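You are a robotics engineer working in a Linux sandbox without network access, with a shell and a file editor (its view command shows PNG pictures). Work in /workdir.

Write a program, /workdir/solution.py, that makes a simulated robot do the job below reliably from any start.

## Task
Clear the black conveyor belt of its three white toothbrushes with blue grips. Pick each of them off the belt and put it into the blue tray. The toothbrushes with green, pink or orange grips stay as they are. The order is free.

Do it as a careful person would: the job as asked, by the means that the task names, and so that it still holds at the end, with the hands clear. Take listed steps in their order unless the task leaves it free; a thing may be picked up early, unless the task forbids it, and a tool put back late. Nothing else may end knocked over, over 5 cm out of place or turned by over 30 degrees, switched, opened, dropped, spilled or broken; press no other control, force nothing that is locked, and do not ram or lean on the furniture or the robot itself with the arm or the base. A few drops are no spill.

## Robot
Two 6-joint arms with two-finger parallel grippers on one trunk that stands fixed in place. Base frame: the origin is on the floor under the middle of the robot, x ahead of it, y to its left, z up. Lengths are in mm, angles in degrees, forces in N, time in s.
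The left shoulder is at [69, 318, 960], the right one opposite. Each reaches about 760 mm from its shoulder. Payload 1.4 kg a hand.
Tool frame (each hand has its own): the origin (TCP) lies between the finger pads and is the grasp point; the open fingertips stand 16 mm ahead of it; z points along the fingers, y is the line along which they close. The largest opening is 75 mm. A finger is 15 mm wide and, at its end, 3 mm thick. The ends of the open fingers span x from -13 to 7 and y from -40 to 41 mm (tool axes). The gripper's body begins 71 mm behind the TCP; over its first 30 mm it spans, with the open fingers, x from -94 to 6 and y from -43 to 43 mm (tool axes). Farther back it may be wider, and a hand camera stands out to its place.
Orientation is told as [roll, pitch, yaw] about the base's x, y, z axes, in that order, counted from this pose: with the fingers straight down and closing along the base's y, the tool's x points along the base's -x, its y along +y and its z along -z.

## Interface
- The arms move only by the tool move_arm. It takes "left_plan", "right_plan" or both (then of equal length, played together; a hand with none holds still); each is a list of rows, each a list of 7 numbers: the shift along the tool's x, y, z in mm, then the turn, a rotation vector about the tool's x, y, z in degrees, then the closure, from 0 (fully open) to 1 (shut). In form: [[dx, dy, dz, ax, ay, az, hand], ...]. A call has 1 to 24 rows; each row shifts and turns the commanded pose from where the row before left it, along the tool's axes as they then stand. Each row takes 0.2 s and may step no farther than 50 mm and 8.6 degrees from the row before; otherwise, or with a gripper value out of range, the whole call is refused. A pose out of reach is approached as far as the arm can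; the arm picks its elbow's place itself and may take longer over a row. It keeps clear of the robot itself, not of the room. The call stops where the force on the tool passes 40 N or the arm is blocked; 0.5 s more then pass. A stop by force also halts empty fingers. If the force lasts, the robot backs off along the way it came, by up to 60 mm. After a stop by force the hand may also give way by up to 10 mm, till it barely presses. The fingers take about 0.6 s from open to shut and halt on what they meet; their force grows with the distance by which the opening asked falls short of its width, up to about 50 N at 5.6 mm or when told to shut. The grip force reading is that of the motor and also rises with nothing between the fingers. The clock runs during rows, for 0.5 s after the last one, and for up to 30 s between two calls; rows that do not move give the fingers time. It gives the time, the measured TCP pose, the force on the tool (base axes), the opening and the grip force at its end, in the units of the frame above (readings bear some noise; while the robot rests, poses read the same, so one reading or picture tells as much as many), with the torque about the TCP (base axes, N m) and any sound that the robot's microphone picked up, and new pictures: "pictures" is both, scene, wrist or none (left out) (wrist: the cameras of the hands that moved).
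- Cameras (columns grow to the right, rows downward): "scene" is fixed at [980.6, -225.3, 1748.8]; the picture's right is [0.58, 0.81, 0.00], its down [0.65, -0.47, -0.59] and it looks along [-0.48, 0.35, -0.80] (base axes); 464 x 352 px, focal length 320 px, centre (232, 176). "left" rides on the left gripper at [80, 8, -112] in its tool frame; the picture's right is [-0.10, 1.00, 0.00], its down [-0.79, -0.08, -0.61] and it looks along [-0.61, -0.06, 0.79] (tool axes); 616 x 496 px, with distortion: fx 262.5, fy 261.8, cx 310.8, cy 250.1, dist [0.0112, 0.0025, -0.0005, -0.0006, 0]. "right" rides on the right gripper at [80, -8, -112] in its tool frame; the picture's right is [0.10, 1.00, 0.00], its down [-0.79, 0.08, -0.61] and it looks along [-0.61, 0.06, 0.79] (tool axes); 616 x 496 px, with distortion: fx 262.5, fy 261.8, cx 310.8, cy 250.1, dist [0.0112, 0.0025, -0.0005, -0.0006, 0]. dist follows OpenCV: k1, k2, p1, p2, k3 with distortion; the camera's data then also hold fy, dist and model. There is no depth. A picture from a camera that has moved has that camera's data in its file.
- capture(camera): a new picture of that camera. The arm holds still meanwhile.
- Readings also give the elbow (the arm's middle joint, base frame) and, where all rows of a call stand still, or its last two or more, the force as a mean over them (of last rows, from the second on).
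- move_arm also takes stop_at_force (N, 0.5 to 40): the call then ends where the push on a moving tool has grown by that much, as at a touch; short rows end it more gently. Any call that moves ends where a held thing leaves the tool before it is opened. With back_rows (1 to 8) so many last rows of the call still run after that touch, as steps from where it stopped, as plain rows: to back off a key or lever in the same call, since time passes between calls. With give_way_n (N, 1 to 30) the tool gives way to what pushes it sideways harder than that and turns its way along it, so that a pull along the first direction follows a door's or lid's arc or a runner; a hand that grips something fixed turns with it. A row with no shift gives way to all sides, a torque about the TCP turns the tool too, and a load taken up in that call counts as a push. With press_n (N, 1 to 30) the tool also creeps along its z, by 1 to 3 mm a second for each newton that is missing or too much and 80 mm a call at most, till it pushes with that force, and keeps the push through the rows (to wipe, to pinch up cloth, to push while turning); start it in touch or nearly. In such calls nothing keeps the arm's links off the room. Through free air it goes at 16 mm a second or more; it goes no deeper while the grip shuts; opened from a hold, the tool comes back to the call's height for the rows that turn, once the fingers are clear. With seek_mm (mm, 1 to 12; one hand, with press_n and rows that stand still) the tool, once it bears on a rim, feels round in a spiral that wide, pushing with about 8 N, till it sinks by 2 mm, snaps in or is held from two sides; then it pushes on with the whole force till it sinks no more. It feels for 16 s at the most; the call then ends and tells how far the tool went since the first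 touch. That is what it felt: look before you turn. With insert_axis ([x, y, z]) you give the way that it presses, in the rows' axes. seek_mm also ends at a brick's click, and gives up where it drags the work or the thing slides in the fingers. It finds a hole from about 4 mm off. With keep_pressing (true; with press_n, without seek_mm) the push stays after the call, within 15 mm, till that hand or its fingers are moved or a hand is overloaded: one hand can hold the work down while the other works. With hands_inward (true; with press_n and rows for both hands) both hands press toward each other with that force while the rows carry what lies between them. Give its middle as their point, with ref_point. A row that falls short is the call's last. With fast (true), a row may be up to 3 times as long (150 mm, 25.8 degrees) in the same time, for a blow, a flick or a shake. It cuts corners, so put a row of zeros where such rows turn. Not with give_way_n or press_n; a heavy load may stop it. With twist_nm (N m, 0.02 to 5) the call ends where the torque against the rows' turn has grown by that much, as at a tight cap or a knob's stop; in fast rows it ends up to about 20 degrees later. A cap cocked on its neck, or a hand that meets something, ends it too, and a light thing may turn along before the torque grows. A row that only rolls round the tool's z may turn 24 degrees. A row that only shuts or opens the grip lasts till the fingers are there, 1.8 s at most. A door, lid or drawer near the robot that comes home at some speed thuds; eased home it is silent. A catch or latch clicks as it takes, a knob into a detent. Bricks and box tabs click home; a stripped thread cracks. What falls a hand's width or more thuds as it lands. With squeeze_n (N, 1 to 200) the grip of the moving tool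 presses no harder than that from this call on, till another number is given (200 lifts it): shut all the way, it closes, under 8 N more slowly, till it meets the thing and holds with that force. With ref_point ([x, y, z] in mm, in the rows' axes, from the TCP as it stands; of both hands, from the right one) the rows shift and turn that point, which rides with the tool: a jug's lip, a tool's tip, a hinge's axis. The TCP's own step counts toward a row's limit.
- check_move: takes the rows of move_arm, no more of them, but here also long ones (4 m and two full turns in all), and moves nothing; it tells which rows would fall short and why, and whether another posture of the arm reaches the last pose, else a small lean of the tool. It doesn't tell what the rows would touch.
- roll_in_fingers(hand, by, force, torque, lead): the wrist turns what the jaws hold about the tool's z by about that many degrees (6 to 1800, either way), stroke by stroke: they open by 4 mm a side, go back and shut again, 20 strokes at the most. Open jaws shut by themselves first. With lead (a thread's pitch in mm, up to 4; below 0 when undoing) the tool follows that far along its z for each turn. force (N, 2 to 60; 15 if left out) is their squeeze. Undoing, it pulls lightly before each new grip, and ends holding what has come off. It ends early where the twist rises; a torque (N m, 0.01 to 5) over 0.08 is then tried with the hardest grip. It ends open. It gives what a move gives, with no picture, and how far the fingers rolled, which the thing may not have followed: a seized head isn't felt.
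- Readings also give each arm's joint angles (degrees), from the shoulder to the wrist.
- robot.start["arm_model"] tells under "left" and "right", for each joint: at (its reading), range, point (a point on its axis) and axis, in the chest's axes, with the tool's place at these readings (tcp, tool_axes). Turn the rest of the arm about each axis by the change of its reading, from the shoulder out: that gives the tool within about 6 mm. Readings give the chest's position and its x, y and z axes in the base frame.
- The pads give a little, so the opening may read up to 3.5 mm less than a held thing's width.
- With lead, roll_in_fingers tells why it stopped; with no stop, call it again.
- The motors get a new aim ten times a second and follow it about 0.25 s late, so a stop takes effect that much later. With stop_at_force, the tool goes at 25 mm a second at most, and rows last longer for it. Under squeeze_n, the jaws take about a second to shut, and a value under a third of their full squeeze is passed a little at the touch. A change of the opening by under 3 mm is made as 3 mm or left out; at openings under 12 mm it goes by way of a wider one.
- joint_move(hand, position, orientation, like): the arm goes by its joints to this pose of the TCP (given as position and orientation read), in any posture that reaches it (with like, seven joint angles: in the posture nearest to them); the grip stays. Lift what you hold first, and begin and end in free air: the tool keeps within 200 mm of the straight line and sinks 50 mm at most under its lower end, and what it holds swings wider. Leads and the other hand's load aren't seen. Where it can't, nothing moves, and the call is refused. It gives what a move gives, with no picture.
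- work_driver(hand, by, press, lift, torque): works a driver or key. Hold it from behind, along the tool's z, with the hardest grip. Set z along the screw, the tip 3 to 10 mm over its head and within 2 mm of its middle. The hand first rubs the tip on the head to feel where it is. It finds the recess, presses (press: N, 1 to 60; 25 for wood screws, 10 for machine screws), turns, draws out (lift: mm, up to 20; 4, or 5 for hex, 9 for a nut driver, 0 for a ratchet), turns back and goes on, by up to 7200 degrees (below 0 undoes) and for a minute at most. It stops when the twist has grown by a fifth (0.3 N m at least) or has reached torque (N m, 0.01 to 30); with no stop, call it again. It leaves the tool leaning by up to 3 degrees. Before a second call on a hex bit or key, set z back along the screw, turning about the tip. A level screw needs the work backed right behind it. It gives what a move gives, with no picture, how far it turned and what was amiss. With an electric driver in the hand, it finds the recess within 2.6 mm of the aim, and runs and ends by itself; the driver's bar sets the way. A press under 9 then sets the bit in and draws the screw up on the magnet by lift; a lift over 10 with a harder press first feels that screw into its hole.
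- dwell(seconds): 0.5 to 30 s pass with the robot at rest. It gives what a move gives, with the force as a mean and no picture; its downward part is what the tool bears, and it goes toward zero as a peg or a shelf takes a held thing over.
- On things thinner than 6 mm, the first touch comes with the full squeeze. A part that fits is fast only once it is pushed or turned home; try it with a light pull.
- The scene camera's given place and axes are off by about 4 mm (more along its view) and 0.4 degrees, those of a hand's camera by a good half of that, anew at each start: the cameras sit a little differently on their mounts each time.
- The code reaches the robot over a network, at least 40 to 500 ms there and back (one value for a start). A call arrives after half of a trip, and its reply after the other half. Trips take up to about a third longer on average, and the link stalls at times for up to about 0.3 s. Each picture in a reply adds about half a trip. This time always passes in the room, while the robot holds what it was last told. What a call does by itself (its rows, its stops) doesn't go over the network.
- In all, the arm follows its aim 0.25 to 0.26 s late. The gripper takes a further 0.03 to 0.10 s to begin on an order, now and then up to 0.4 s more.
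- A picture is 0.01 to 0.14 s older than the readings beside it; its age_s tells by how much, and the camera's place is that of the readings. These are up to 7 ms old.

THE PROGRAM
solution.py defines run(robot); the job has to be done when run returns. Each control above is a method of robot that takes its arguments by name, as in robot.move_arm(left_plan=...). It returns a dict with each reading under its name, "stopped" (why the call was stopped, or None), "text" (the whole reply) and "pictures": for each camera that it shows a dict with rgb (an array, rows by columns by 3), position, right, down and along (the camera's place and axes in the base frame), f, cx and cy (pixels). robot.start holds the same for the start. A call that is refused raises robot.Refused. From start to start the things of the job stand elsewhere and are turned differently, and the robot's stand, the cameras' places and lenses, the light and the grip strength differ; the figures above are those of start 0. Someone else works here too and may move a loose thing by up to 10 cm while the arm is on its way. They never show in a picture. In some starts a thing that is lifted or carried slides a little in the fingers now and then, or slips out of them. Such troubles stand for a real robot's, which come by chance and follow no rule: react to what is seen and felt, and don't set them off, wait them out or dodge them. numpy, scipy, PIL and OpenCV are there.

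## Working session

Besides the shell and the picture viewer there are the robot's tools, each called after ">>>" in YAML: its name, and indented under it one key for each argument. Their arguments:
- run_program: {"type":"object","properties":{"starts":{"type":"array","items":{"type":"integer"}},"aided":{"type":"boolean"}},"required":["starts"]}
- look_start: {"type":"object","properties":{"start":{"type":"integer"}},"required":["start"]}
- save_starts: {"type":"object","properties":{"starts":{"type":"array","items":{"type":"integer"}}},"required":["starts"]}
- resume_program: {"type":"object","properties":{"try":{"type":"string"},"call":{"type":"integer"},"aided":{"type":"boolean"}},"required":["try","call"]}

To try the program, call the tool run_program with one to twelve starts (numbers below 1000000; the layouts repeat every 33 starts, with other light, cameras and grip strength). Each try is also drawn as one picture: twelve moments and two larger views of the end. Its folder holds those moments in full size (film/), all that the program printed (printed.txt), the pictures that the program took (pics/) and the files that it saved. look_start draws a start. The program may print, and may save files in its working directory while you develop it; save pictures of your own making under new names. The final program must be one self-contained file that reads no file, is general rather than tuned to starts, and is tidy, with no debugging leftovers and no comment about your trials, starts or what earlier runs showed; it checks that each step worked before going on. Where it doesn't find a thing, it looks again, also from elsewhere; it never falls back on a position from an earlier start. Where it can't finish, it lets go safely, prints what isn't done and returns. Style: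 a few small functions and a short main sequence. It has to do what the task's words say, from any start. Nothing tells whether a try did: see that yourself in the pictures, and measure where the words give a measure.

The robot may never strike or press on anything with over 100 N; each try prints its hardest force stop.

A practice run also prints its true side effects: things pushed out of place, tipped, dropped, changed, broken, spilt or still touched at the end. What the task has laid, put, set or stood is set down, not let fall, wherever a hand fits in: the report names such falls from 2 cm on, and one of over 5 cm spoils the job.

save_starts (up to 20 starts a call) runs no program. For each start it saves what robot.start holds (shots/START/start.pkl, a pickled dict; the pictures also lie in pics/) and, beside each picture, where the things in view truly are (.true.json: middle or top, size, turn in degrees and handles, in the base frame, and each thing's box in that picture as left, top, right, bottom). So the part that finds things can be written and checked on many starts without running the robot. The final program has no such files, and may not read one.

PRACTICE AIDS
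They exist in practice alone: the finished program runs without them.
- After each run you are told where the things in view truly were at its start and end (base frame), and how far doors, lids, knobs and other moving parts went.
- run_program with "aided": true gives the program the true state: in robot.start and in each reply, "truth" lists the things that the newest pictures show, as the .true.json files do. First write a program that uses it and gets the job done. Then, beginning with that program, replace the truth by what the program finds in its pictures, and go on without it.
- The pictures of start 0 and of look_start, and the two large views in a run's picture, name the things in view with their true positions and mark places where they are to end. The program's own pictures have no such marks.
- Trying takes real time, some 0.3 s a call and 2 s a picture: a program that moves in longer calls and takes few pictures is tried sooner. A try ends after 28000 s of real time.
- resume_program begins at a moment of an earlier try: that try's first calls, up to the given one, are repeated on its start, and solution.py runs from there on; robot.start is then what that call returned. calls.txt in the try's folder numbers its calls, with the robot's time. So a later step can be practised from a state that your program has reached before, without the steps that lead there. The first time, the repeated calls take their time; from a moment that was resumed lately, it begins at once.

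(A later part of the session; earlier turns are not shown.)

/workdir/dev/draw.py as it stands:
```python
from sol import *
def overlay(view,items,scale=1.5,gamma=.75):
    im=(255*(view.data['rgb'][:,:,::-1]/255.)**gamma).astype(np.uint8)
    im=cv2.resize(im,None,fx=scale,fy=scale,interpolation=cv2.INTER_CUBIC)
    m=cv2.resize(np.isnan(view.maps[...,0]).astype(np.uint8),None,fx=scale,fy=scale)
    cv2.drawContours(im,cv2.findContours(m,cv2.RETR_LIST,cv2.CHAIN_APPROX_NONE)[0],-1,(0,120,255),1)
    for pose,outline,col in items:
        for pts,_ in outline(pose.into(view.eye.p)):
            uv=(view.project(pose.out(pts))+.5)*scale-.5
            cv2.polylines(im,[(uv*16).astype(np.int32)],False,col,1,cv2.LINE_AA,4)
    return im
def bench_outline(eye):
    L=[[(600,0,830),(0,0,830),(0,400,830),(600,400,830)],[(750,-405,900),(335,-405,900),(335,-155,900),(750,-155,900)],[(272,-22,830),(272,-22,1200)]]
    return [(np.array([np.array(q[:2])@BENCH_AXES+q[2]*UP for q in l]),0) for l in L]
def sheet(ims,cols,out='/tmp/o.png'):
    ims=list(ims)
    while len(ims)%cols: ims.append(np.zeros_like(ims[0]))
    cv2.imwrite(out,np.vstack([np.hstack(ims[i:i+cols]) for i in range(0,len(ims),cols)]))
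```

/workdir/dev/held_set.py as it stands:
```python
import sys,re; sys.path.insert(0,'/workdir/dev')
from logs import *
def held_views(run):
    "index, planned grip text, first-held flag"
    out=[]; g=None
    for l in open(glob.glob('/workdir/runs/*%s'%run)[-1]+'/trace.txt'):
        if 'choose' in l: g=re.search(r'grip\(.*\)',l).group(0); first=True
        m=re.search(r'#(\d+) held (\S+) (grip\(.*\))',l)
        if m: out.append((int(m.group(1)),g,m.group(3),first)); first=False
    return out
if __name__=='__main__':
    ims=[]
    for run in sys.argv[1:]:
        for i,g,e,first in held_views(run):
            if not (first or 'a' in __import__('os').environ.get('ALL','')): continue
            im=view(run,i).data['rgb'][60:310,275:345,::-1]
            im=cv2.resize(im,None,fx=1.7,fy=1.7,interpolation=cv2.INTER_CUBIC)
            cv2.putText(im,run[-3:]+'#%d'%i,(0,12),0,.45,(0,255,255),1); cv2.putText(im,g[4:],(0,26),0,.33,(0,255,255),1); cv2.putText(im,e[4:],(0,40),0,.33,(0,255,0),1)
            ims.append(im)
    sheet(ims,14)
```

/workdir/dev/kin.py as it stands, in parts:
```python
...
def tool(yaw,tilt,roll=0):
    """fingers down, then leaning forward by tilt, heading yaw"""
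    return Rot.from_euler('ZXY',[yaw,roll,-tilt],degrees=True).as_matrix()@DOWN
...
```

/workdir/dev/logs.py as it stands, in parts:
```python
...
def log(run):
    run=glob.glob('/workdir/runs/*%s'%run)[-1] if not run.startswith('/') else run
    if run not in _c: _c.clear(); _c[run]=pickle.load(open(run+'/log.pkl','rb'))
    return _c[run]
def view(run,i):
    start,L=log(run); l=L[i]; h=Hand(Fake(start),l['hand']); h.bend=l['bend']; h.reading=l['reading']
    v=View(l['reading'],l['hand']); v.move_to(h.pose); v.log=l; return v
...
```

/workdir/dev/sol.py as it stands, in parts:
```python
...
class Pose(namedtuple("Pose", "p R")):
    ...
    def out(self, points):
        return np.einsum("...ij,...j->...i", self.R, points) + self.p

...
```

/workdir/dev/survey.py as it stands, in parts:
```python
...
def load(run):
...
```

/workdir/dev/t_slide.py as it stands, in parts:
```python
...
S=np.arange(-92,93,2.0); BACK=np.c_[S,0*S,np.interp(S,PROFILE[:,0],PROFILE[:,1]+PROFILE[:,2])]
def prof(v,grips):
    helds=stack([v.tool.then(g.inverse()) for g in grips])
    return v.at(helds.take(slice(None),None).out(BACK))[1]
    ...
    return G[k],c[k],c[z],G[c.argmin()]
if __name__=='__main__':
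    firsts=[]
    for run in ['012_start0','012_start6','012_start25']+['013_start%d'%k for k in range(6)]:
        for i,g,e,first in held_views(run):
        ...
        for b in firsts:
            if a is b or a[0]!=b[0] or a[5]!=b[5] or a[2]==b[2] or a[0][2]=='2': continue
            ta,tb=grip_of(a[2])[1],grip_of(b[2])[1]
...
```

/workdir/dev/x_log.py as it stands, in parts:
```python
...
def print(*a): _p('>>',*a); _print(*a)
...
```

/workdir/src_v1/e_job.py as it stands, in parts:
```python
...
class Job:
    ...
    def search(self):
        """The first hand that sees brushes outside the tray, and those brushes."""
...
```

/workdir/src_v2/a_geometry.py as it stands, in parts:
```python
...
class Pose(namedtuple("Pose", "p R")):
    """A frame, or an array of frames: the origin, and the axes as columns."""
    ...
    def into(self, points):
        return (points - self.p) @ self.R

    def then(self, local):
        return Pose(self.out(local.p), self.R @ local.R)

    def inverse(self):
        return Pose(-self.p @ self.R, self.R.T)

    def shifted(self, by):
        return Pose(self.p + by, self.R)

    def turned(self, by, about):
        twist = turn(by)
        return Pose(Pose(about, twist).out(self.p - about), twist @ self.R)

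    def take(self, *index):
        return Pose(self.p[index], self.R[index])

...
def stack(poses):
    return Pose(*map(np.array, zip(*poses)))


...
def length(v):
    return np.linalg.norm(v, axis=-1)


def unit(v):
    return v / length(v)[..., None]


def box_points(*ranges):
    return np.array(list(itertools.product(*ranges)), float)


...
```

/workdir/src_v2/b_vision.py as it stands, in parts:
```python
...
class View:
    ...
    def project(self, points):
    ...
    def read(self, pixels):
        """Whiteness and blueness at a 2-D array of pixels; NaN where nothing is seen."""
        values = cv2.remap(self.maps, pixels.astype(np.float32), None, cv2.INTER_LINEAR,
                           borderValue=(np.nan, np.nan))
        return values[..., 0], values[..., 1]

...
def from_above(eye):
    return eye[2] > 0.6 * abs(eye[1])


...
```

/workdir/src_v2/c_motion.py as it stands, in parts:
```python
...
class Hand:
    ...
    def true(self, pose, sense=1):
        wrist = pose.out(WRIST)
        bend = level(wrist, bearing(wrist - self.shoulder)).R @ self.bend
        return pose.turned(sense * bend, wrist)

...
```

View /tmp/o.png

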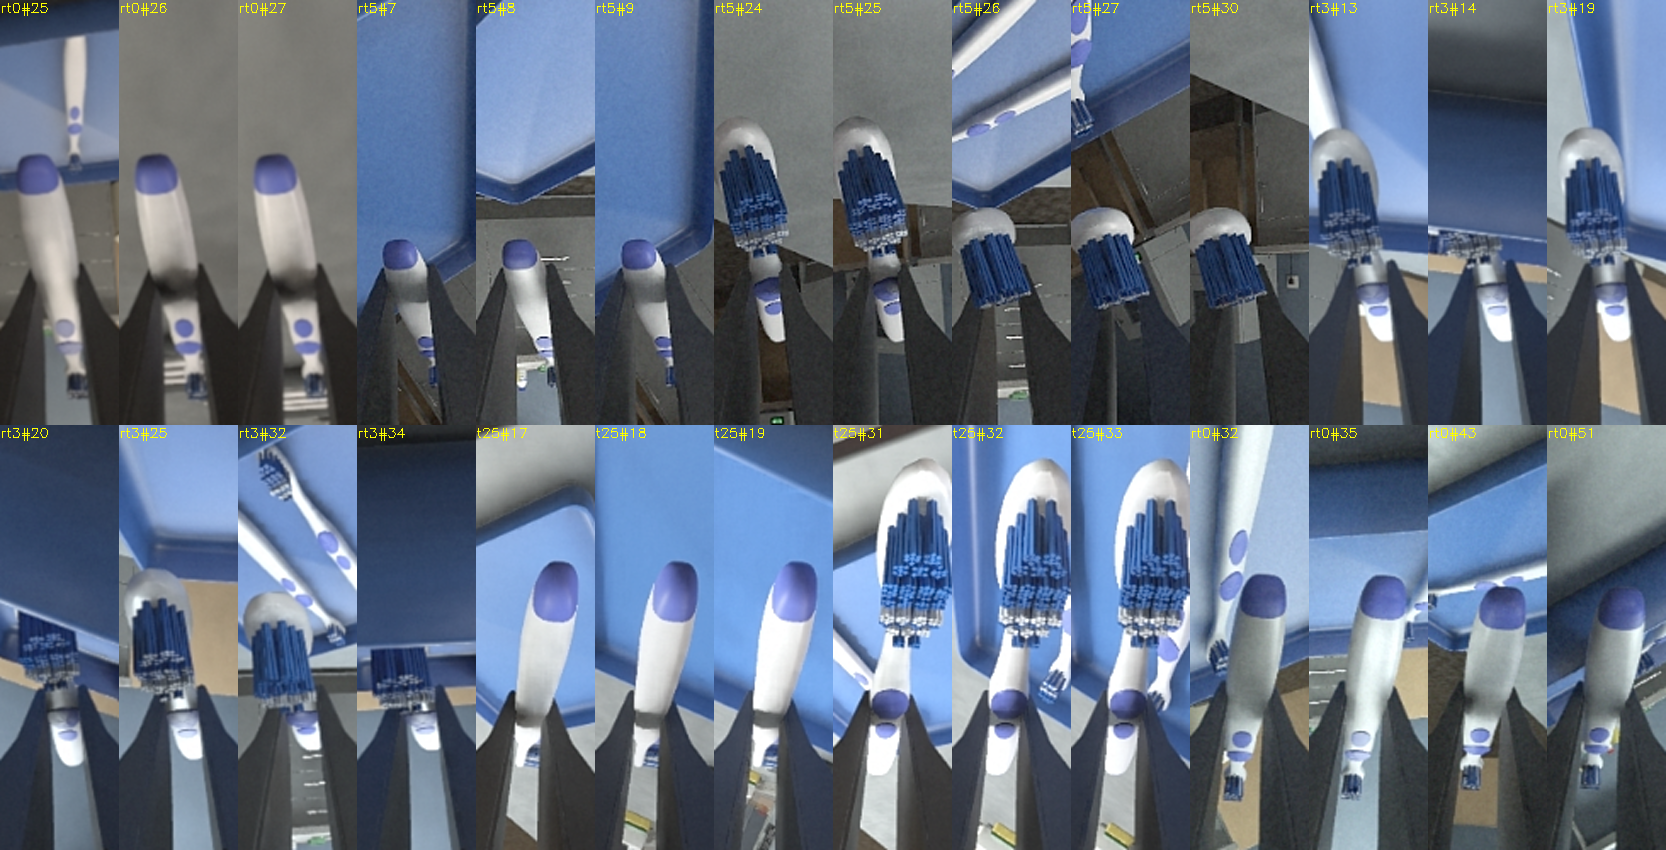

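```bash
cd /workdir && python - <<'EOF'
import re
s=open('dev/t_slide.py').read()
a=s.index('def prof'); b=s.index("if __name__")
s=s[:a]+'''from scipy.ndimage import gaussian_filter1d as gf
def prof(v,grips):
    helds=stack([v.tool.then(g.inverse()) for g in grips]).take(slice(None),None)
    b=np.fmax.reduce([v.at(helds.out(BACK+y*LEFT))[1] for y in (-2,0,2)])
    b=np.nan_to_num(b).clip(0,.45)
    b=gf(b,1,axis=1)-gf(b,6,axis=1)
    return unit(b)
G=box_points(np.arange(-20,21,2),np.arange(-21,22,3))
def slide(v0,v,g,lam=0.1):
    ref=prof(v0,[g])[0]
    gs=[g.turned(p*LEFT,g.out(9*UP)*AHEAD).shifted(s*AHEAD) for s,p in G]
    c=prof(v,gs)@ref
    t=c-lam*length(G/10); k=t.argmax(); z=np.argmin(length(G))
    return G[k],c[k]/10,c[z]/10,G[c.argmax()]
'''+s[b:]
s=s.replace("if a is b or a[0]!=b[0] or","if a is b or b[0][2]=='2' or")
open('dev/t_slide.py','w').write(s)
EOF
python dev/t_slide.py | cut -c1-330 | awk 'NR<40 || NR%3==0'
```

```text
012_start0 13 (-25,0,17 t25 r0): 14(0,0)97/97 15(0,0)96/96 
012_start0 24 (-41,0,17 t30 r0): 25(-20,-21)nan/94 26(-20,-21)nan/93 
012_start0 31 (-72,0,17 t35 r0): 32(0,0)94/94 33(0,0)94/94 
012_start0 38 (-0,0,17 t-25 r0): 39(0,0)94/94 40(0,0)94/94 
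012_start0 45 (-67,0,16 t40 r0): 46(-2,0)86/77 47(-2,0)87/77 
012_start6 7 (-24,0,17 t20 r0): 8(0,0)98/98 9(0,0)99/99 
012_start6 14 (-25,0,17 t25 r0): 15(0,0)97/97 16(0,0)96/96 
012_start6 21 (-26,0,17 t30 r0): 22(0,0)98/98 23(0,0)98/98 
012_start25 7 (-25,0,17 t25 r0): 8(-2,0)93/91 9(0,0)93/93 
012_start25 17 (-42,0,17 t35 r0): 18(-2,0)89/83 19(-2,0)90/64 
012_start25 24 (1,0,17 t-30 r0): 25(2,0)97/93 26(2,0)98/90 
012_start25 31 (17,0,17 t-35 r0): 32(2,0)91/68 33(4,0)92/42 
012_start25 41 (-42,2,19 t41 r-11): 42(-2,0)91/80 43(-2,0)91/87 
012_start25 48 (-56,0,17 t30 r0): 49(-2,0)98/85 50(-2,0)98/81 
013_start0 10 (-25,0,10 t25 r0): 11(0,0)100/100 
013_start0 16 (-67,0,9 t40 r0): 17(0,0)97/97 18(2,0)97/94 19(0,0)72/72 20(0,0)71/71 
013_start0 25 (-41,0,10 t30 r0): 26(-20,-21)nan/88 27(-20,-21)nan/85 
013_start0 32 (-42,0,10 t35 r0): 33(0,0)99/99 34(2,0)96/87 35(0,0)84/84 36(0,0)86/86 37(2,0)97/91 38(0,0)75/75 39(0,0)65/65 40(0,-3)89/53 41(-2,-3)80/68 42(0,-3)95/44 43(2,-3)95/8 44(2,-3)95/26 45(2,-3)96/22 46(2,-3)97/12 47(0,-3)95/41 48(2,-3)96/26 49(2,-3)93/7 50(2,-3)95/23 51(2,-3)96/18 52(2,-3)92/14 53(2,-3)94/10 
013_start1 7 (-25,0,10 t25 r0): 8(0,0)98/98 
013_start1 13 (-25,0,10 t25 r0): 14(0,0)99/99 
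013_start1 24 (-0,0,10 t-25 r0): 25(0,0)98/98 
013_start2 7 (-41,0,10 t30 r0): 8(-4,-21)nan/99 9(2,0)97/93 10(-20,-21)nan/96 11(-10,-21)nan/100 
013_start2 16 (-41,0,10 t30 r0): 17(-20,-21)nan/100 
013_start2 22 (-41,0,10 t30 r0): 23(-20,-21)nan/100 
013_start3 7 (-57,0,10 t35 r0): 8(-2,0)85/79 
013_start3 13 (27,0,9 t-40 r0): 14(-2,0)92/89 
013_start3 19 (27,0,9 t-40 r0): 20(0,0)94/94 21(0,0)95/95 22(0,0)82/82 23(0,0)74/74 24(0,3)76/43 25(0,3)65/34 26(2,3)84/48 27(4,3)88/47 28(0,3)81/46 29(2,3)82/45 30(0,3)66/37 31(0,3)54/28 32(-6,6)77/32 33(-6,6)69/22 34(-8,6)72/22 
013_start4 7 (-23,0,10 t15 r0): 8(0,0)100/100 
013_start4 13 (-10,0,10 t25 r0): 14(0,0)95/95 
013_start4 22 (-23,0,10 t15 r0): 23(0,0)84/84 24(0,0)85/85 
013_start4 29 (-10,0,10 t25 r0): 30(0,0)97/97 
013_start4 35 (-0,0,10 t-25 r0): 36(0,0)79/79 37(0,0)82/82 
013_start4 42 (-0,0,10 t-25 r0): 43(0,0)93/93 
013_start5 7 (-72,0,10 t35 r0): 8(2,0)97/87 9(2,0)97/94 10(2,0)97/93 
013_start5 18 (-26,0,10 t30 r0): 19(0,0)100/100 
013_start5 24 (27,2,12 t-41 r-11): 25(0,0)95/95 26(20,18)nan/-13 27(16,18)nan/-18 28(14,18)nan/-15 29(12,18)nan/2 30(-20,-12)62/-16 31(-20,-12)62/-18 
013_start5 36 (-40,0,10 t25 r0): 37(0,0)99/99 
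cross
013_start0 10 16 true -15 -5 est [-14.0  -6.0] 86/-14 [-14.0  -6.0]
013_start0 10 22 true 1 10 est [ -4.0   9.0] 80/-15 [ -4.0   9.0]
013_start0 25 7 true 15 5 est [ 14.0   6.0] 69/9 [ 14.0   6.0]
013_start0 25 7 true 16 15 est [ 12.0  15.0] 71/-10 [ 12.0  15.0]
013_start0 32 36 true 1 10 est [-10.0   9.0] 94/-11 [-10.0   9.0]
013_start1 7 16 true -15 -5 est [-10.0  -3.0] 79/5 [-14.0  -6.0]
013_start1 7 22 true 1 10 est [ -4.0   9.0] 84/-8 [ -4.0   9.0]
013_start1 13 7 true -15 -5 est [-12.0   0.0] 94/-21 [-12.0   0.0]
013_start1 13 7 true 1 10 est [ -6.0  18.0] 86/5 [ -6.0  18.0]
013_start2 7 10 true 15 5 est [ 14.0   6.0] 96/-17 [ 14.0   6.0]
013_start2 7 7 true -15 -5 est [ -6.0  -6.0] 92/5 [ -6.0  -6.0]
013_start2 7 18 true 15 -0 est [ 14.0   0.0] 96/-37 [ 14.0   0.0]
013_start2 16 13 true 15 5 est [ 14.0   0.0] 98/-41 [ 14.0   0.0]
013_start2 16 22 true 16 15 est [  6.0  12.0] 80/29 [  6.0  12.0]
013_start2 22 7 true 15 5 est [ 14.0   6.0] 91/1 [ 14.0   6.0]
013_start2 22 7 true 16 15 est [ 10.0  18.0] 88/-14 [ 10.0  18.0]
013_start3 7 25 true 15 5 est [-20.0 -21.0] nan/25 [-20.0 -21.0]
013_start3 7 22 true 15 5 est [-20.0 -18.0] nan/31 [-20.0 -18.0]
013_start3 19 24 true -0 1 est [ -4.0  -3.0] 86/32 [ -4.0  -3.0]
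013_start4 7 7 true -1 -10 est [  4.0  -9.0] 84/-10 [  2.0 -12.0]
013_start4 7 16 true -16 -15 est [ -8.0 -15.0] 92/-18 [ -8.0 -15.0]
013_start4 22 10 true -1 -10 est [  4.0  -9.0] 82/-8 [  4.0  -9.0]
013_start4 22 13 true -1 -10 est [  6.0 -15.0] 80/-8 [  6.0 -15.0]
013_start4 22 22 true -16 -15 est [ -8.0 -15.0] 81/-31 [ -8.0 -15.0]
013_start5 18 10 true 0 5 est [  0.0   6.0] 96/39 [  0.0   6.0]
013_start5 18 13 true 0 5 est [  0.0   0.0] 96/96 [  0.0   0.0]
013_start5 18 22 true -15 -0 est [-20.0 -21.0] nan/-40 [-20.0 -21.0]
013_start5 24 13 true 0 -1 est [  6.0   0.0] 91/42 [  6.0   0.0]/workdir/dev/sol.py:117: RuntimeWarning: invalid value encountered in divide
  return v / length(v)[..., None]
```

```bash
cd /workdir && sed -n 1,30p runs/013_start2/trace.txt | cut -c1-200; python dev/logs.py 013_start2 1.3 2 7 8 10 11
```

```text
[6] bend [-0.2 -3.6  2.8]
[13] bend [ 1.  -0.9 -1.8]
[14] #s tray 1.00 (589,-44,830 h111 p0 r-1)
[14] #3 tray 1.00 (600,-66,818 h111 p-1 r0)
[16] #4 brushes 0.96(482,495,909 h37 p0 r-0) 0.90(509,449,908 h44 p0 r-2) 0.90(547,423,908 h41 p0 r-2)
[16] choose left (482,495,909 h37 p0 r-0) grip(-41,0,10 t30 r0)
[19] #5 track 0.96 [ 4.3  1.3 -2.7] (485,499,906 h37 p0 r0)
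[21] #6 track 0.95 [ 0.4  0.9 -0.3] (485,500,906 h37 p0 r-0)
[29] lower 1/-1/19.6 1/-1/14.3 -1/-0/9.1 -1/0/4.3 0/-0/0.3 0/-0/-0.1 0/0/-0.2 0/-0/0.2 rot [-0.2 -0.5 -0.5] Fz 5.2
[30] width 12.5
[32] lay 2.0 (0,-9,11 h180 p-0 r-0) roll 30
[35] #7 held 0.76 grip(-38,-0,10 t31 r6) w 12.4
[35] #7 tray 0.91 (586,-55,829 h111 p-1 r1)
[35] #7 ttray 0.91 [11.2  9.6 11.3] (587,-59,829 h111 p-1 r-0)
[37] #8 held 0.77 grip(-37,-0,10 t31 r9) w 12.4
[37] #8 ttray 1.00 [ 2.9 -0.   1.5] (586,-56,830 h111 p-1 r1)
[42] lower -1/-4/19.9 -1/-2/21.2 0/-1/22.3 2/2/21.2 1/1/24.2 rot [-0.4  0.6 -0.2] Fz -1.4
[42] >> Setback: the brush came down on something
[45] #9 held 0.77 grip(-36,-1,9 t31 r10) w 12.4
[45] #9 tray 1.00 (587,-59,826 h111 p-1 r1)
[45] lay 2.0 (0,-9,11 h180 p-0 r0) roll 30
[47] #10 held 0.78 grip(-37,-1,9 t31 r13) w 12.4
[47] #10 ttray 1.00 [2.4 1.8 2.8] (585,-57,829 h111 p-1 r1)
[49] #11 held 0.75 grip(-37,-0,9 t31 r8) w 12.4
[49] #11 ttray 0.98 [-0.5 -0.1  0.4] (585,-57,829 h110 p-1 r1)
[56] lower -1/0/20.0 0/-0/15.8 0/0/11.4 -0/0/5.8 1/1/5.4 2/3/5.1 2/3/5.6 rot [ 1.1 -1.1  0.2] Fz 0.3
[62] #12 tray 1.00 (586,-60,826 h111 p-1 r1)
[62] #12 brushes 0.86(603,-60,839 h-71 p0 r2)
[65] #13 brushes 0.92(509,450,908 h45 p0 r-2) 0.90(546,425,908 h41 p0 r-3)
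[65] choose left (509,450,908 h45 p0 r-2) grip(-41,0,10 t30 r0)
```

View /workdir/runs/014_start2/film.png

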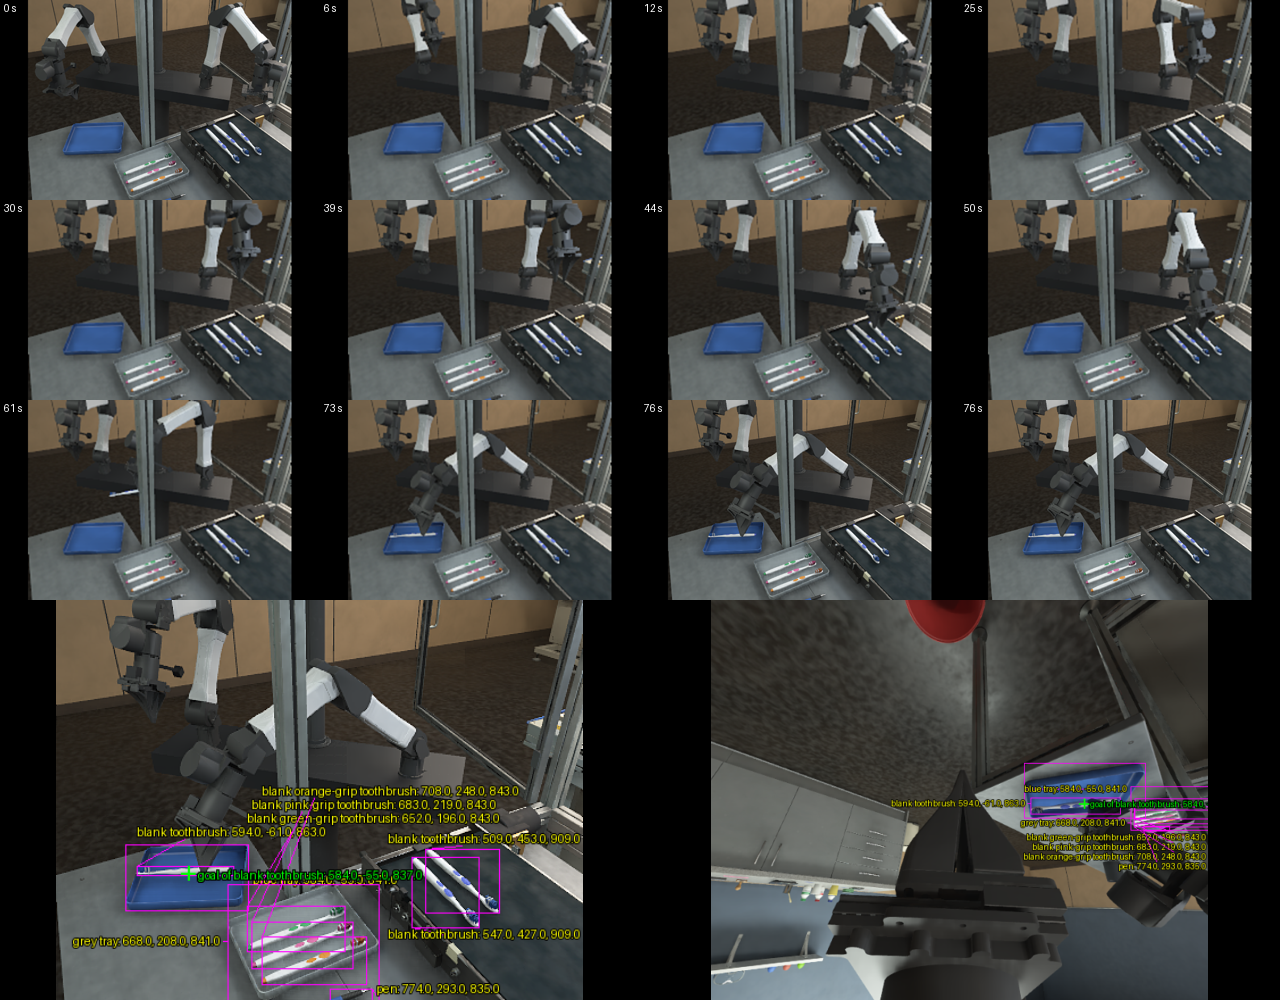

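```bash
cd /workdir && ls shots/2/ shots/2/pics; python - <<'EOF'
import json,glob
for f in glob.glob('/workdir/shots/2/pics/*scene*.true.json')+glob.glob('/workdir/shots/2/*scene*.true.json'):
    d=json.load(open(f))
    for t in (d if isinstance(d,list) else d.get('things',d)): print(t)
EOF
grep -h -A1 "track 0" runs/013_start[1245]/trace.txt | grep -B1 lower | grep track | cut -c1-120; cat runs/013_start2/printed.txt | head -30
```

```text
shots/2/:
pics
start.pkl

shots/2/pics:
000_left.json
000_left.png
000_left.true.json
000_right.json
000_right.png
000_right.true.json
000_scene.json
000_scene.png
000_scene.true.json
{'name': 'blank toothbrush', 'centre': [547.0, 427.0, 909.0], 'size': [186.0, 14.0, 18.0], 'yaw': 42.0, 'tilt': 0, 'foot_top_z': [900.0, 918.0], 'box': [313, 226, 372, 288]}
{'name': 'blue tray', 'centre': [584.0, -55.0, 841.0], 'size': [170.0, 215.0, 22.0], 'yaw': -159.0, 'tilt': 0, 'foot_top_z': [830.0, 852.0], 'box': [61, 215, 169, 273]}
{'name': 'blank toothbrush', 'centre': [509.0, 453.0, 909.0], 'size': [186.0, 14.0, 18.0], 'yaw': 45.0, 'tilt': 0, 'foot_top_z': [900.0, 918.0], 'box': [325, 219, 390, 275]}
{'name': 'blank toothbrush', 'centre': [483.0, 500.0, 909.0], 'size': [186.0, 14.0, 18.0], 'yaw': 37.0, 'tilt': 0, 'foot_top_z': [900.0, 918.0], 'box': [353, 214, 411, 273]}
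[21] #6 track 0.95 [ 0.4  0.6 -0.6] (481,542,910 h25 p0 r-1)
[58] #12 track 0.95 [ 0.2  0.6 -0.3] (380,575,911 h37 p0 r-0)
[106] #23 track 0.85 [ 0.7 -0.3  1.1] (492,563,910 h-120 p0 r80)
[21] #6 track 0.95 [ 0.4  0.9 -0.3] (485,500,906 h37 p0 r-0)
[70] #15 track 0.93 [-0.1  0.4 -0.7] (512,452,906 h45 p0 r-0)
[107] #21 track 0.93 [ 0.3  0.2 -1.1] (550,426,906 h42 p0 r-1)
[21] #6 track 0.95 [ 0.4 -0.2 -0. ] (511,447,910 h45 p0 r-1)
[58] #12 track 0.91 [-0.4  0.  -0.2] (481,37,839 h39 p0 r1)
[100] #21 track 0.95 [-0.1 -0.5 -0.5] (512,442,910 h44 p0 r-1)
[136] #28 track 0.91 [-0.5  0.4 -0.4] (482,38,839 h40 p0 r0)
[171] #34 track 0.90 [0.2 0.1 0.3] (503,549,909 h-137 p0 r0)
[208] #41 track 0.88 [-1.1 -0.3 -0.2] (475,30,837 h-138 p0 r0)
[21] #6 track 0.93 [-0.2  0.  -0.1] (483,526,905 h46 p0 r-2)
[69] #17 track 0.97 [-0.  -0.2 -0.2] (444,597,904 h36 p0 r-1)
[103] #23 track 0.86 [ 2.3 -0.   1.2] (504,467,903 h-151 p0 r0)
[162] #35 track 0.92 [ 1.3 -0.3 -0.6] (436,-3,839 h105 p0 r-2)
Setback: the brush came down on something
Done: the brushes lie in the blue tray.
```

View /tmp/o.png

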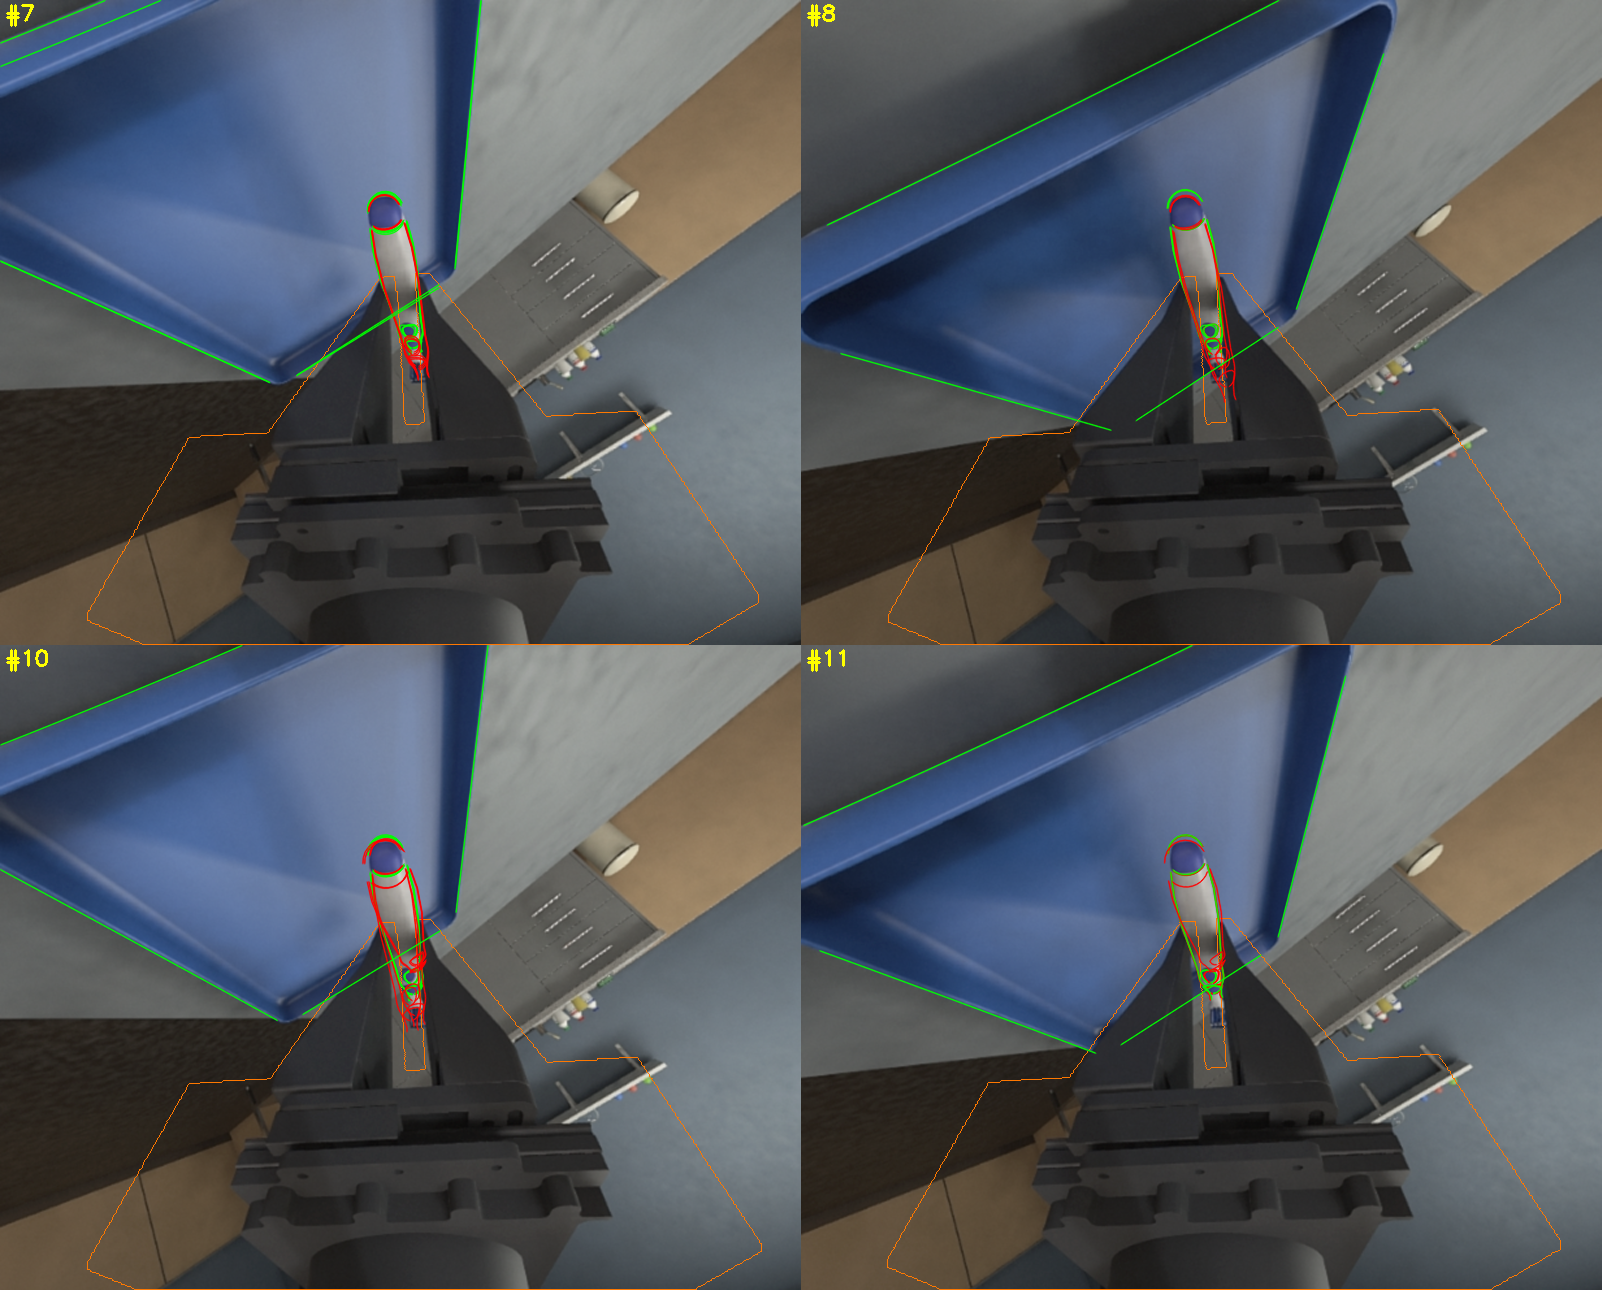

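```bash
cd /workdir && cat > dev/t_ends.py <<'EOF'
import sys,re; sys.path.insert(0,'/workdir/dev')
from logs import *
rows=[]
for run in ['013_start%d'%k for k in range(6)]:
    for l in open(glob.glob('/workdir/runs/*%s'%run)[-1]+'/trace.txt'):
        m=re.search(r'#(\d+) (track|brushes)',l)
        if not m: continue
        v=view(run,int(m.group(1)))
        F=[f for f in v.log['fits'] if f[0][0]=='b' and f[1]>.88]
        for f in F:
            p=Pose(*f[3]); eye=p.into(v.eye.p)
            if p.p[2]<880 or not from_above(eye): continue
            S=np.arange(-110,110,.25); Y=np.arange(-12,12,.25)
            def im(z):
                pts=np.dstack([*np.meshgrid(S,Y),np.full((len(Y),len(S)),z)])
                return cv2.remap(v.data['rgb'],v.project(p.out(pts)).astype(np.float32),None,cv2.INTER_CUBIC)[:,:,::-1]
            a=im(0.); b=im(-4.5); a[:,440+240:]=b[:,440+240:]
            for s in (-93,-86,93): cv2.line(a,(int((s+110)*4),0),(int((s+110)*4),20),(0,255,0))
            el=np.degrees(np.arctan2(eye[2],abs(eye[0]-(90 if eye[0]>0 else -90))))
            cv2.putText(a,'%s %s eye %d %d %d'%(run[-1],m.group(1),*eye),(150,14),0,.45,(0,255,255),1)
            rows.append((eye[0],el,a))
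A=[r[2] for r in sorted(rows,key=lambda r:-r[1]) if r[0]<0][:8]; B=[r[2] for r in sorted(rows,key=lambda r:-r[1]) if r[0]>0][:8]
sheet(A+B,2)
EOF
python dev/t_ends.py
```

```text
Traceback (most recent call last):
  File "/workdir/dev/t_ends.py", line 18, in <module>
    for s in (-93,-86,93): cv2.line(a,(int((s+110)*4),0),(int((s+110)*4),20),(0,255,0))
                           ~~~~~~~~^^^^^^^^^^^^^^^^^^^^^^^^^^^^^^^^^^^^^^^^^^^^^^^^^^^^
cv2.error: OpenCV(4.12.0) :-1: error: (-5:Bad argument) in function 'line'
> Overload resolution failed:
>  - Layout of the output array img is incompatible with cv::Mat
>  - Expected Ptr<cv::UMat> for argument 'img'
```

View /tmp/o.png

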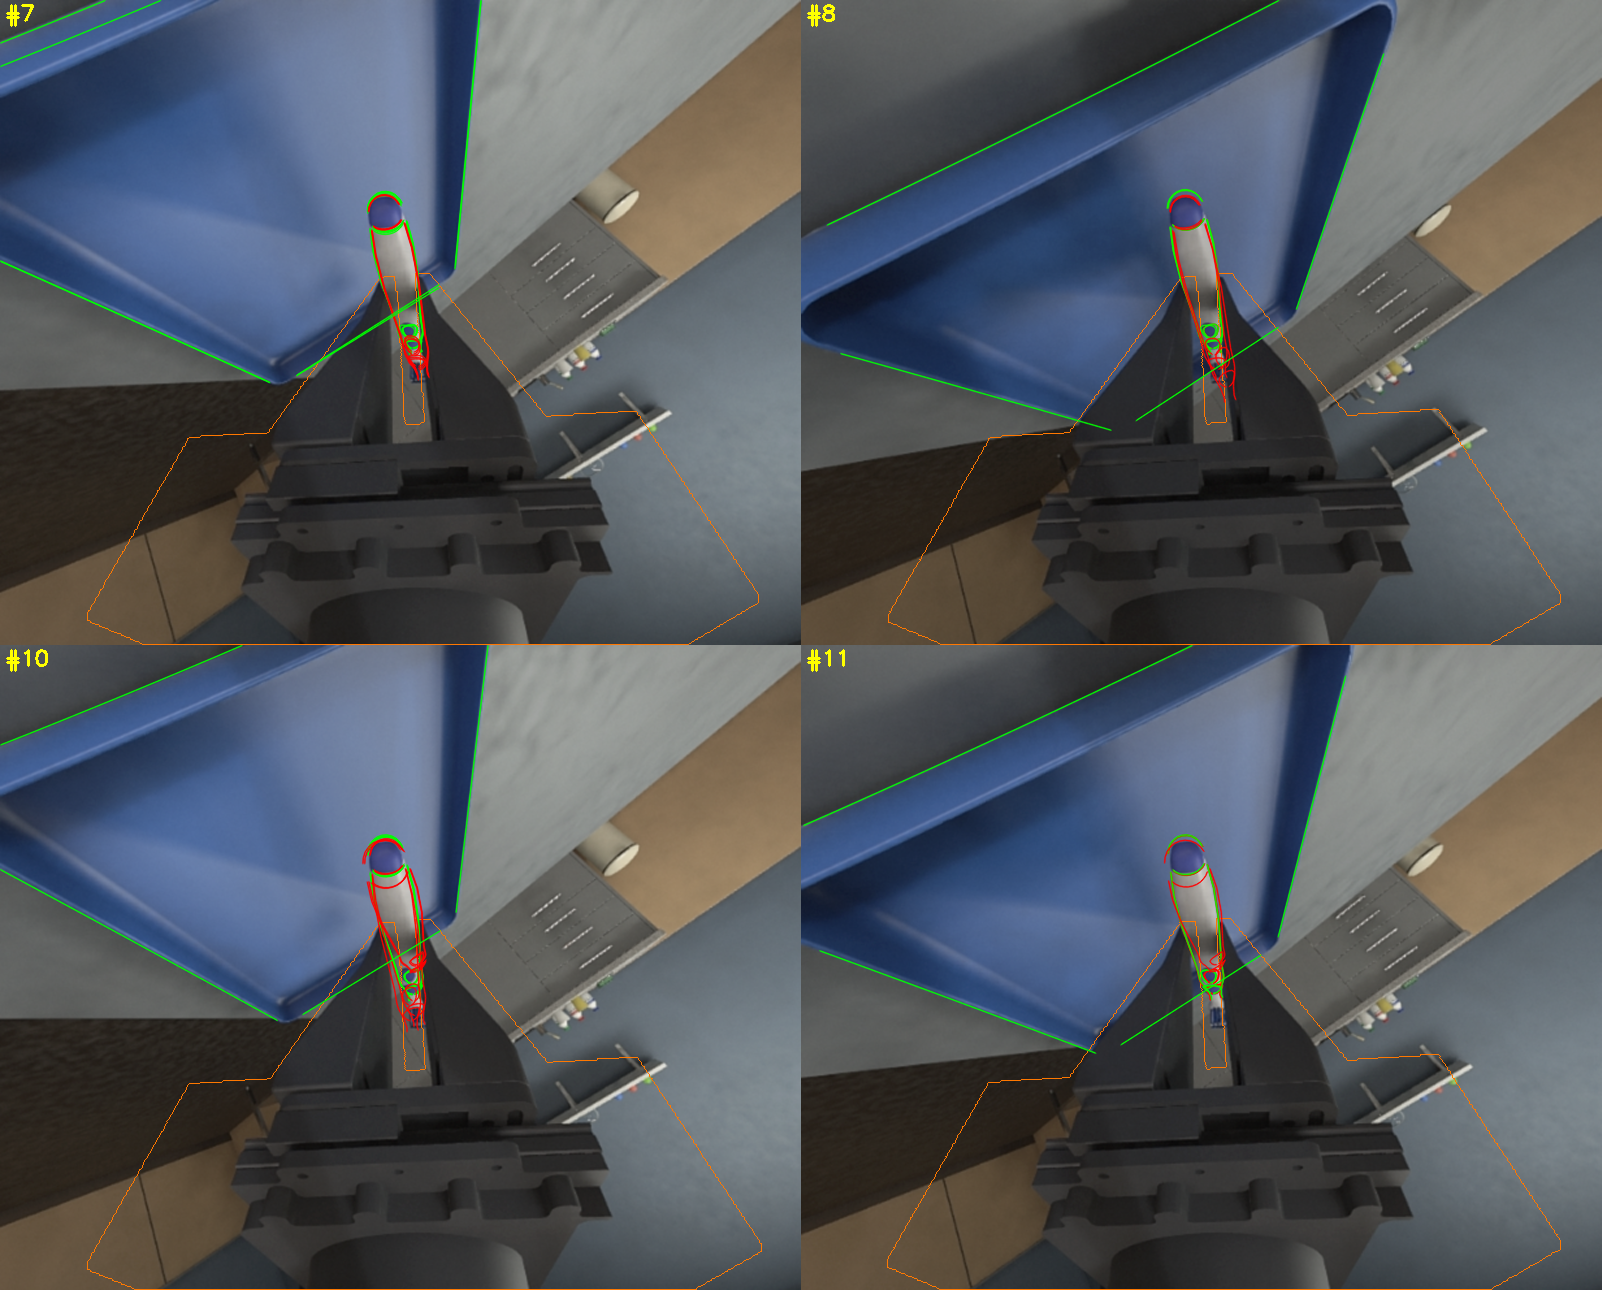

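```bash
cd /workdir && sed -i 's/cv2.INTER_CUBIC)\[:,:,::-1\]/cv2.INTER_CUBIC)[:,:,::-1].copy()/' dev/t_ends.py && python dev/t_ends.py && echo ok
```

```text
ok
```

View /tmp/o.png

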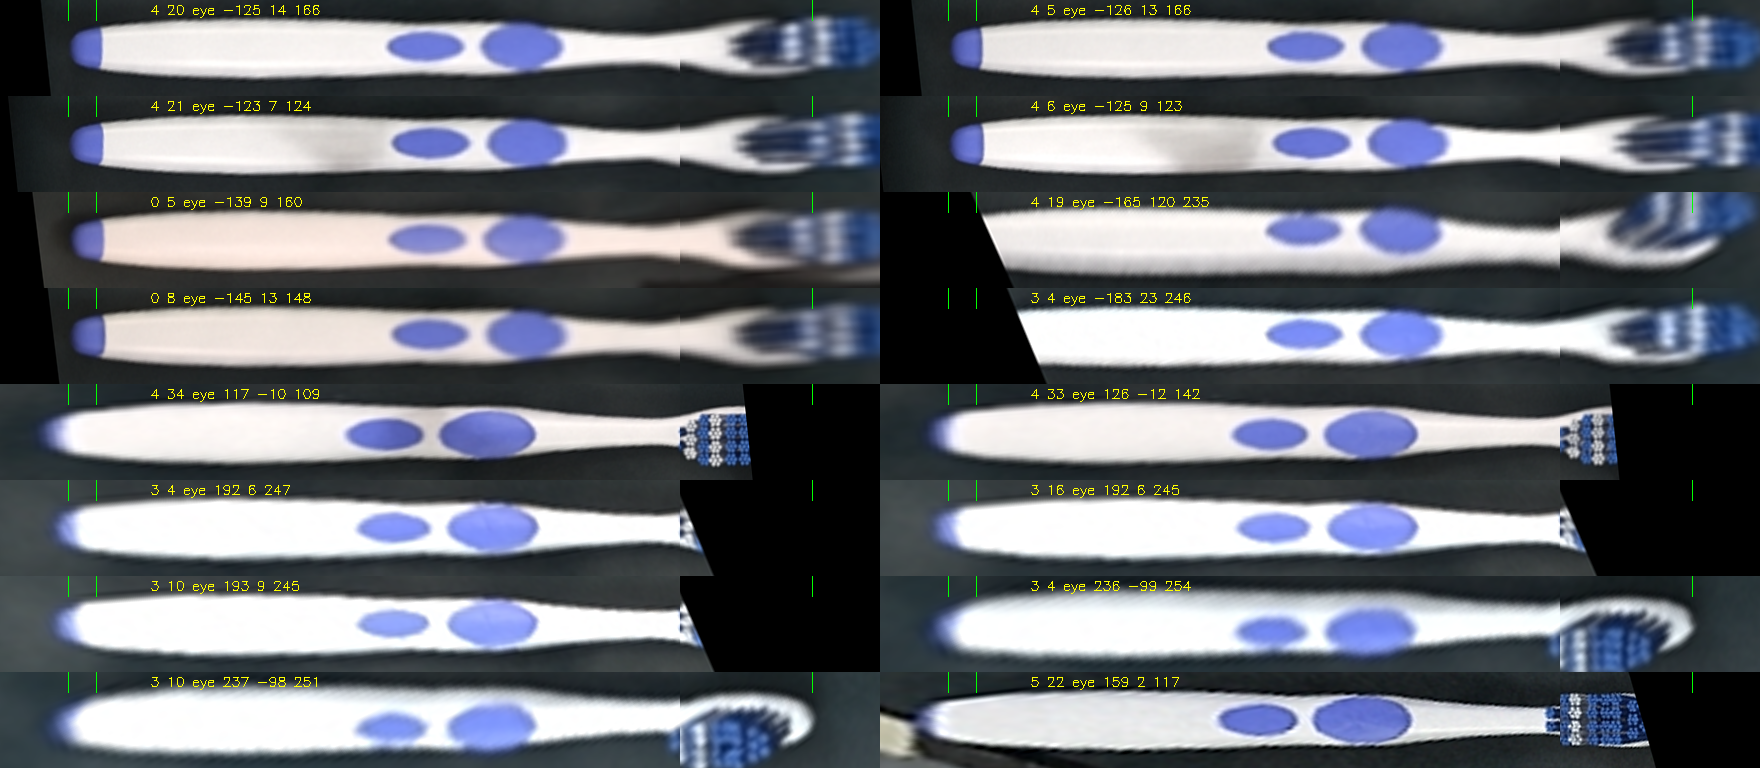

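```bash
cd /workdir && grep -E "brushes|lay" runs/013_start1/trace.txt | cut -c1-200; python - <<'EOF'
import sys; sys.path.insert(0,'/workdir/dev')
from logs import *
ims=[]
for run,i in (('013_start1',26),('013_start1',30),('013_start2',24),('013_start4',44)):
    v=view(run,i)
    items=[(Pose(*f[3]),getattr(sol,f[0]),(0,255,0) if f[1]>.68 else (0,0,255)) for f in v.log['fits'] if f[1]>.5]
    ims.append(overlay(v,items,2,.9)[:500,200:1000])
sheet(ims,2)
EOF
```

```text
[16] #4 brushes 0.92(482,536,912 h24 p0 r-1) 0.88(382,570,912 h37 p0 r2) 0.85(577,508,908 h-133 p0 r7)
[32] lay 0.3 (0,-17,11 h180 p-0 r-0) roll 10
[51] #9 brushes 0.77(537,17,840 h-60 p0 r-2)
[53] #10 brushes 0.88(381,571,912 h37 p0 r2) 0.84(576,510,907 h-133 p0 r7)
[69] lay 0.1 (0,17,11 h180 p-0 r0) roll 0
[88] #15 brushes 0.74(507,-3,841 h-59 p0 r1) 0.73(538,15,840 h-60 p0 r2)
[90] #16 brushes 0.84(576,510,908 h-133 p0 r6)
[93] >> Setback: the brush is no longer where it lay
[95] #18 brushes 0.47(612,343,905 h-47 p0 r-12)
[97] #19 brushes 0.57(493,562,909 h-121 p0 r94)
[99] #20 brushes 0.59(586,329,908 h-48 p0 r14)
[101] #21 brushes 0.77(492,562,909 h-121 p0 r90)
[116] lay 0.1 (-0,51,11 h0 p-0 r0) roll 0
[129] #26 brushes 0.79(510,-3,840 h-59 p0 r4)
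[131] #27 brushes
[133] #28 brushes 0.60(586,329,908 h-48 p0 r-11)
[136] >> Setback: the brush is no longer where it lay
[138] #30 brushes 0.61(613,325,907 h-48 p0 r-10)
[141] >> Setback: the brush is no longer where it lay
[143] #32 brushes 0.55(619,326,906 h-48 p0 r-20)
[145] #33 brushes
[147] #34 brushes 0.57(585,330,908 h-48 p0 r15)
[149] #35 brushes
[152] #36 brushes 0.77(508,-1,841 h-59 p0 r2)
[154] #37 brushes 0.78(507,-5,840 h-59 p0 r5)
[156] #38 brushes 0.45(536,13,842 h-60 p0 r11)
[159] #39 brushes 0.63(505,7,845 h-59 p0 r10) 0.60(535,25,845 h-59 p0 r6) 0.50(463,10,845 h-60 p0 r-10)
[161] #40 brushes 0.62(507,5,844 h-59 p0 r10) 0.62(537,23,844 h-59 p0 r5)
[163] #41 brushes 0.62(537,20,848 h-60 p0 r9) 0.62(508,3,847 h-60 p0 r9)
[164] >> Not done: only 2 of the 3 brushes were seen in the tray.
```

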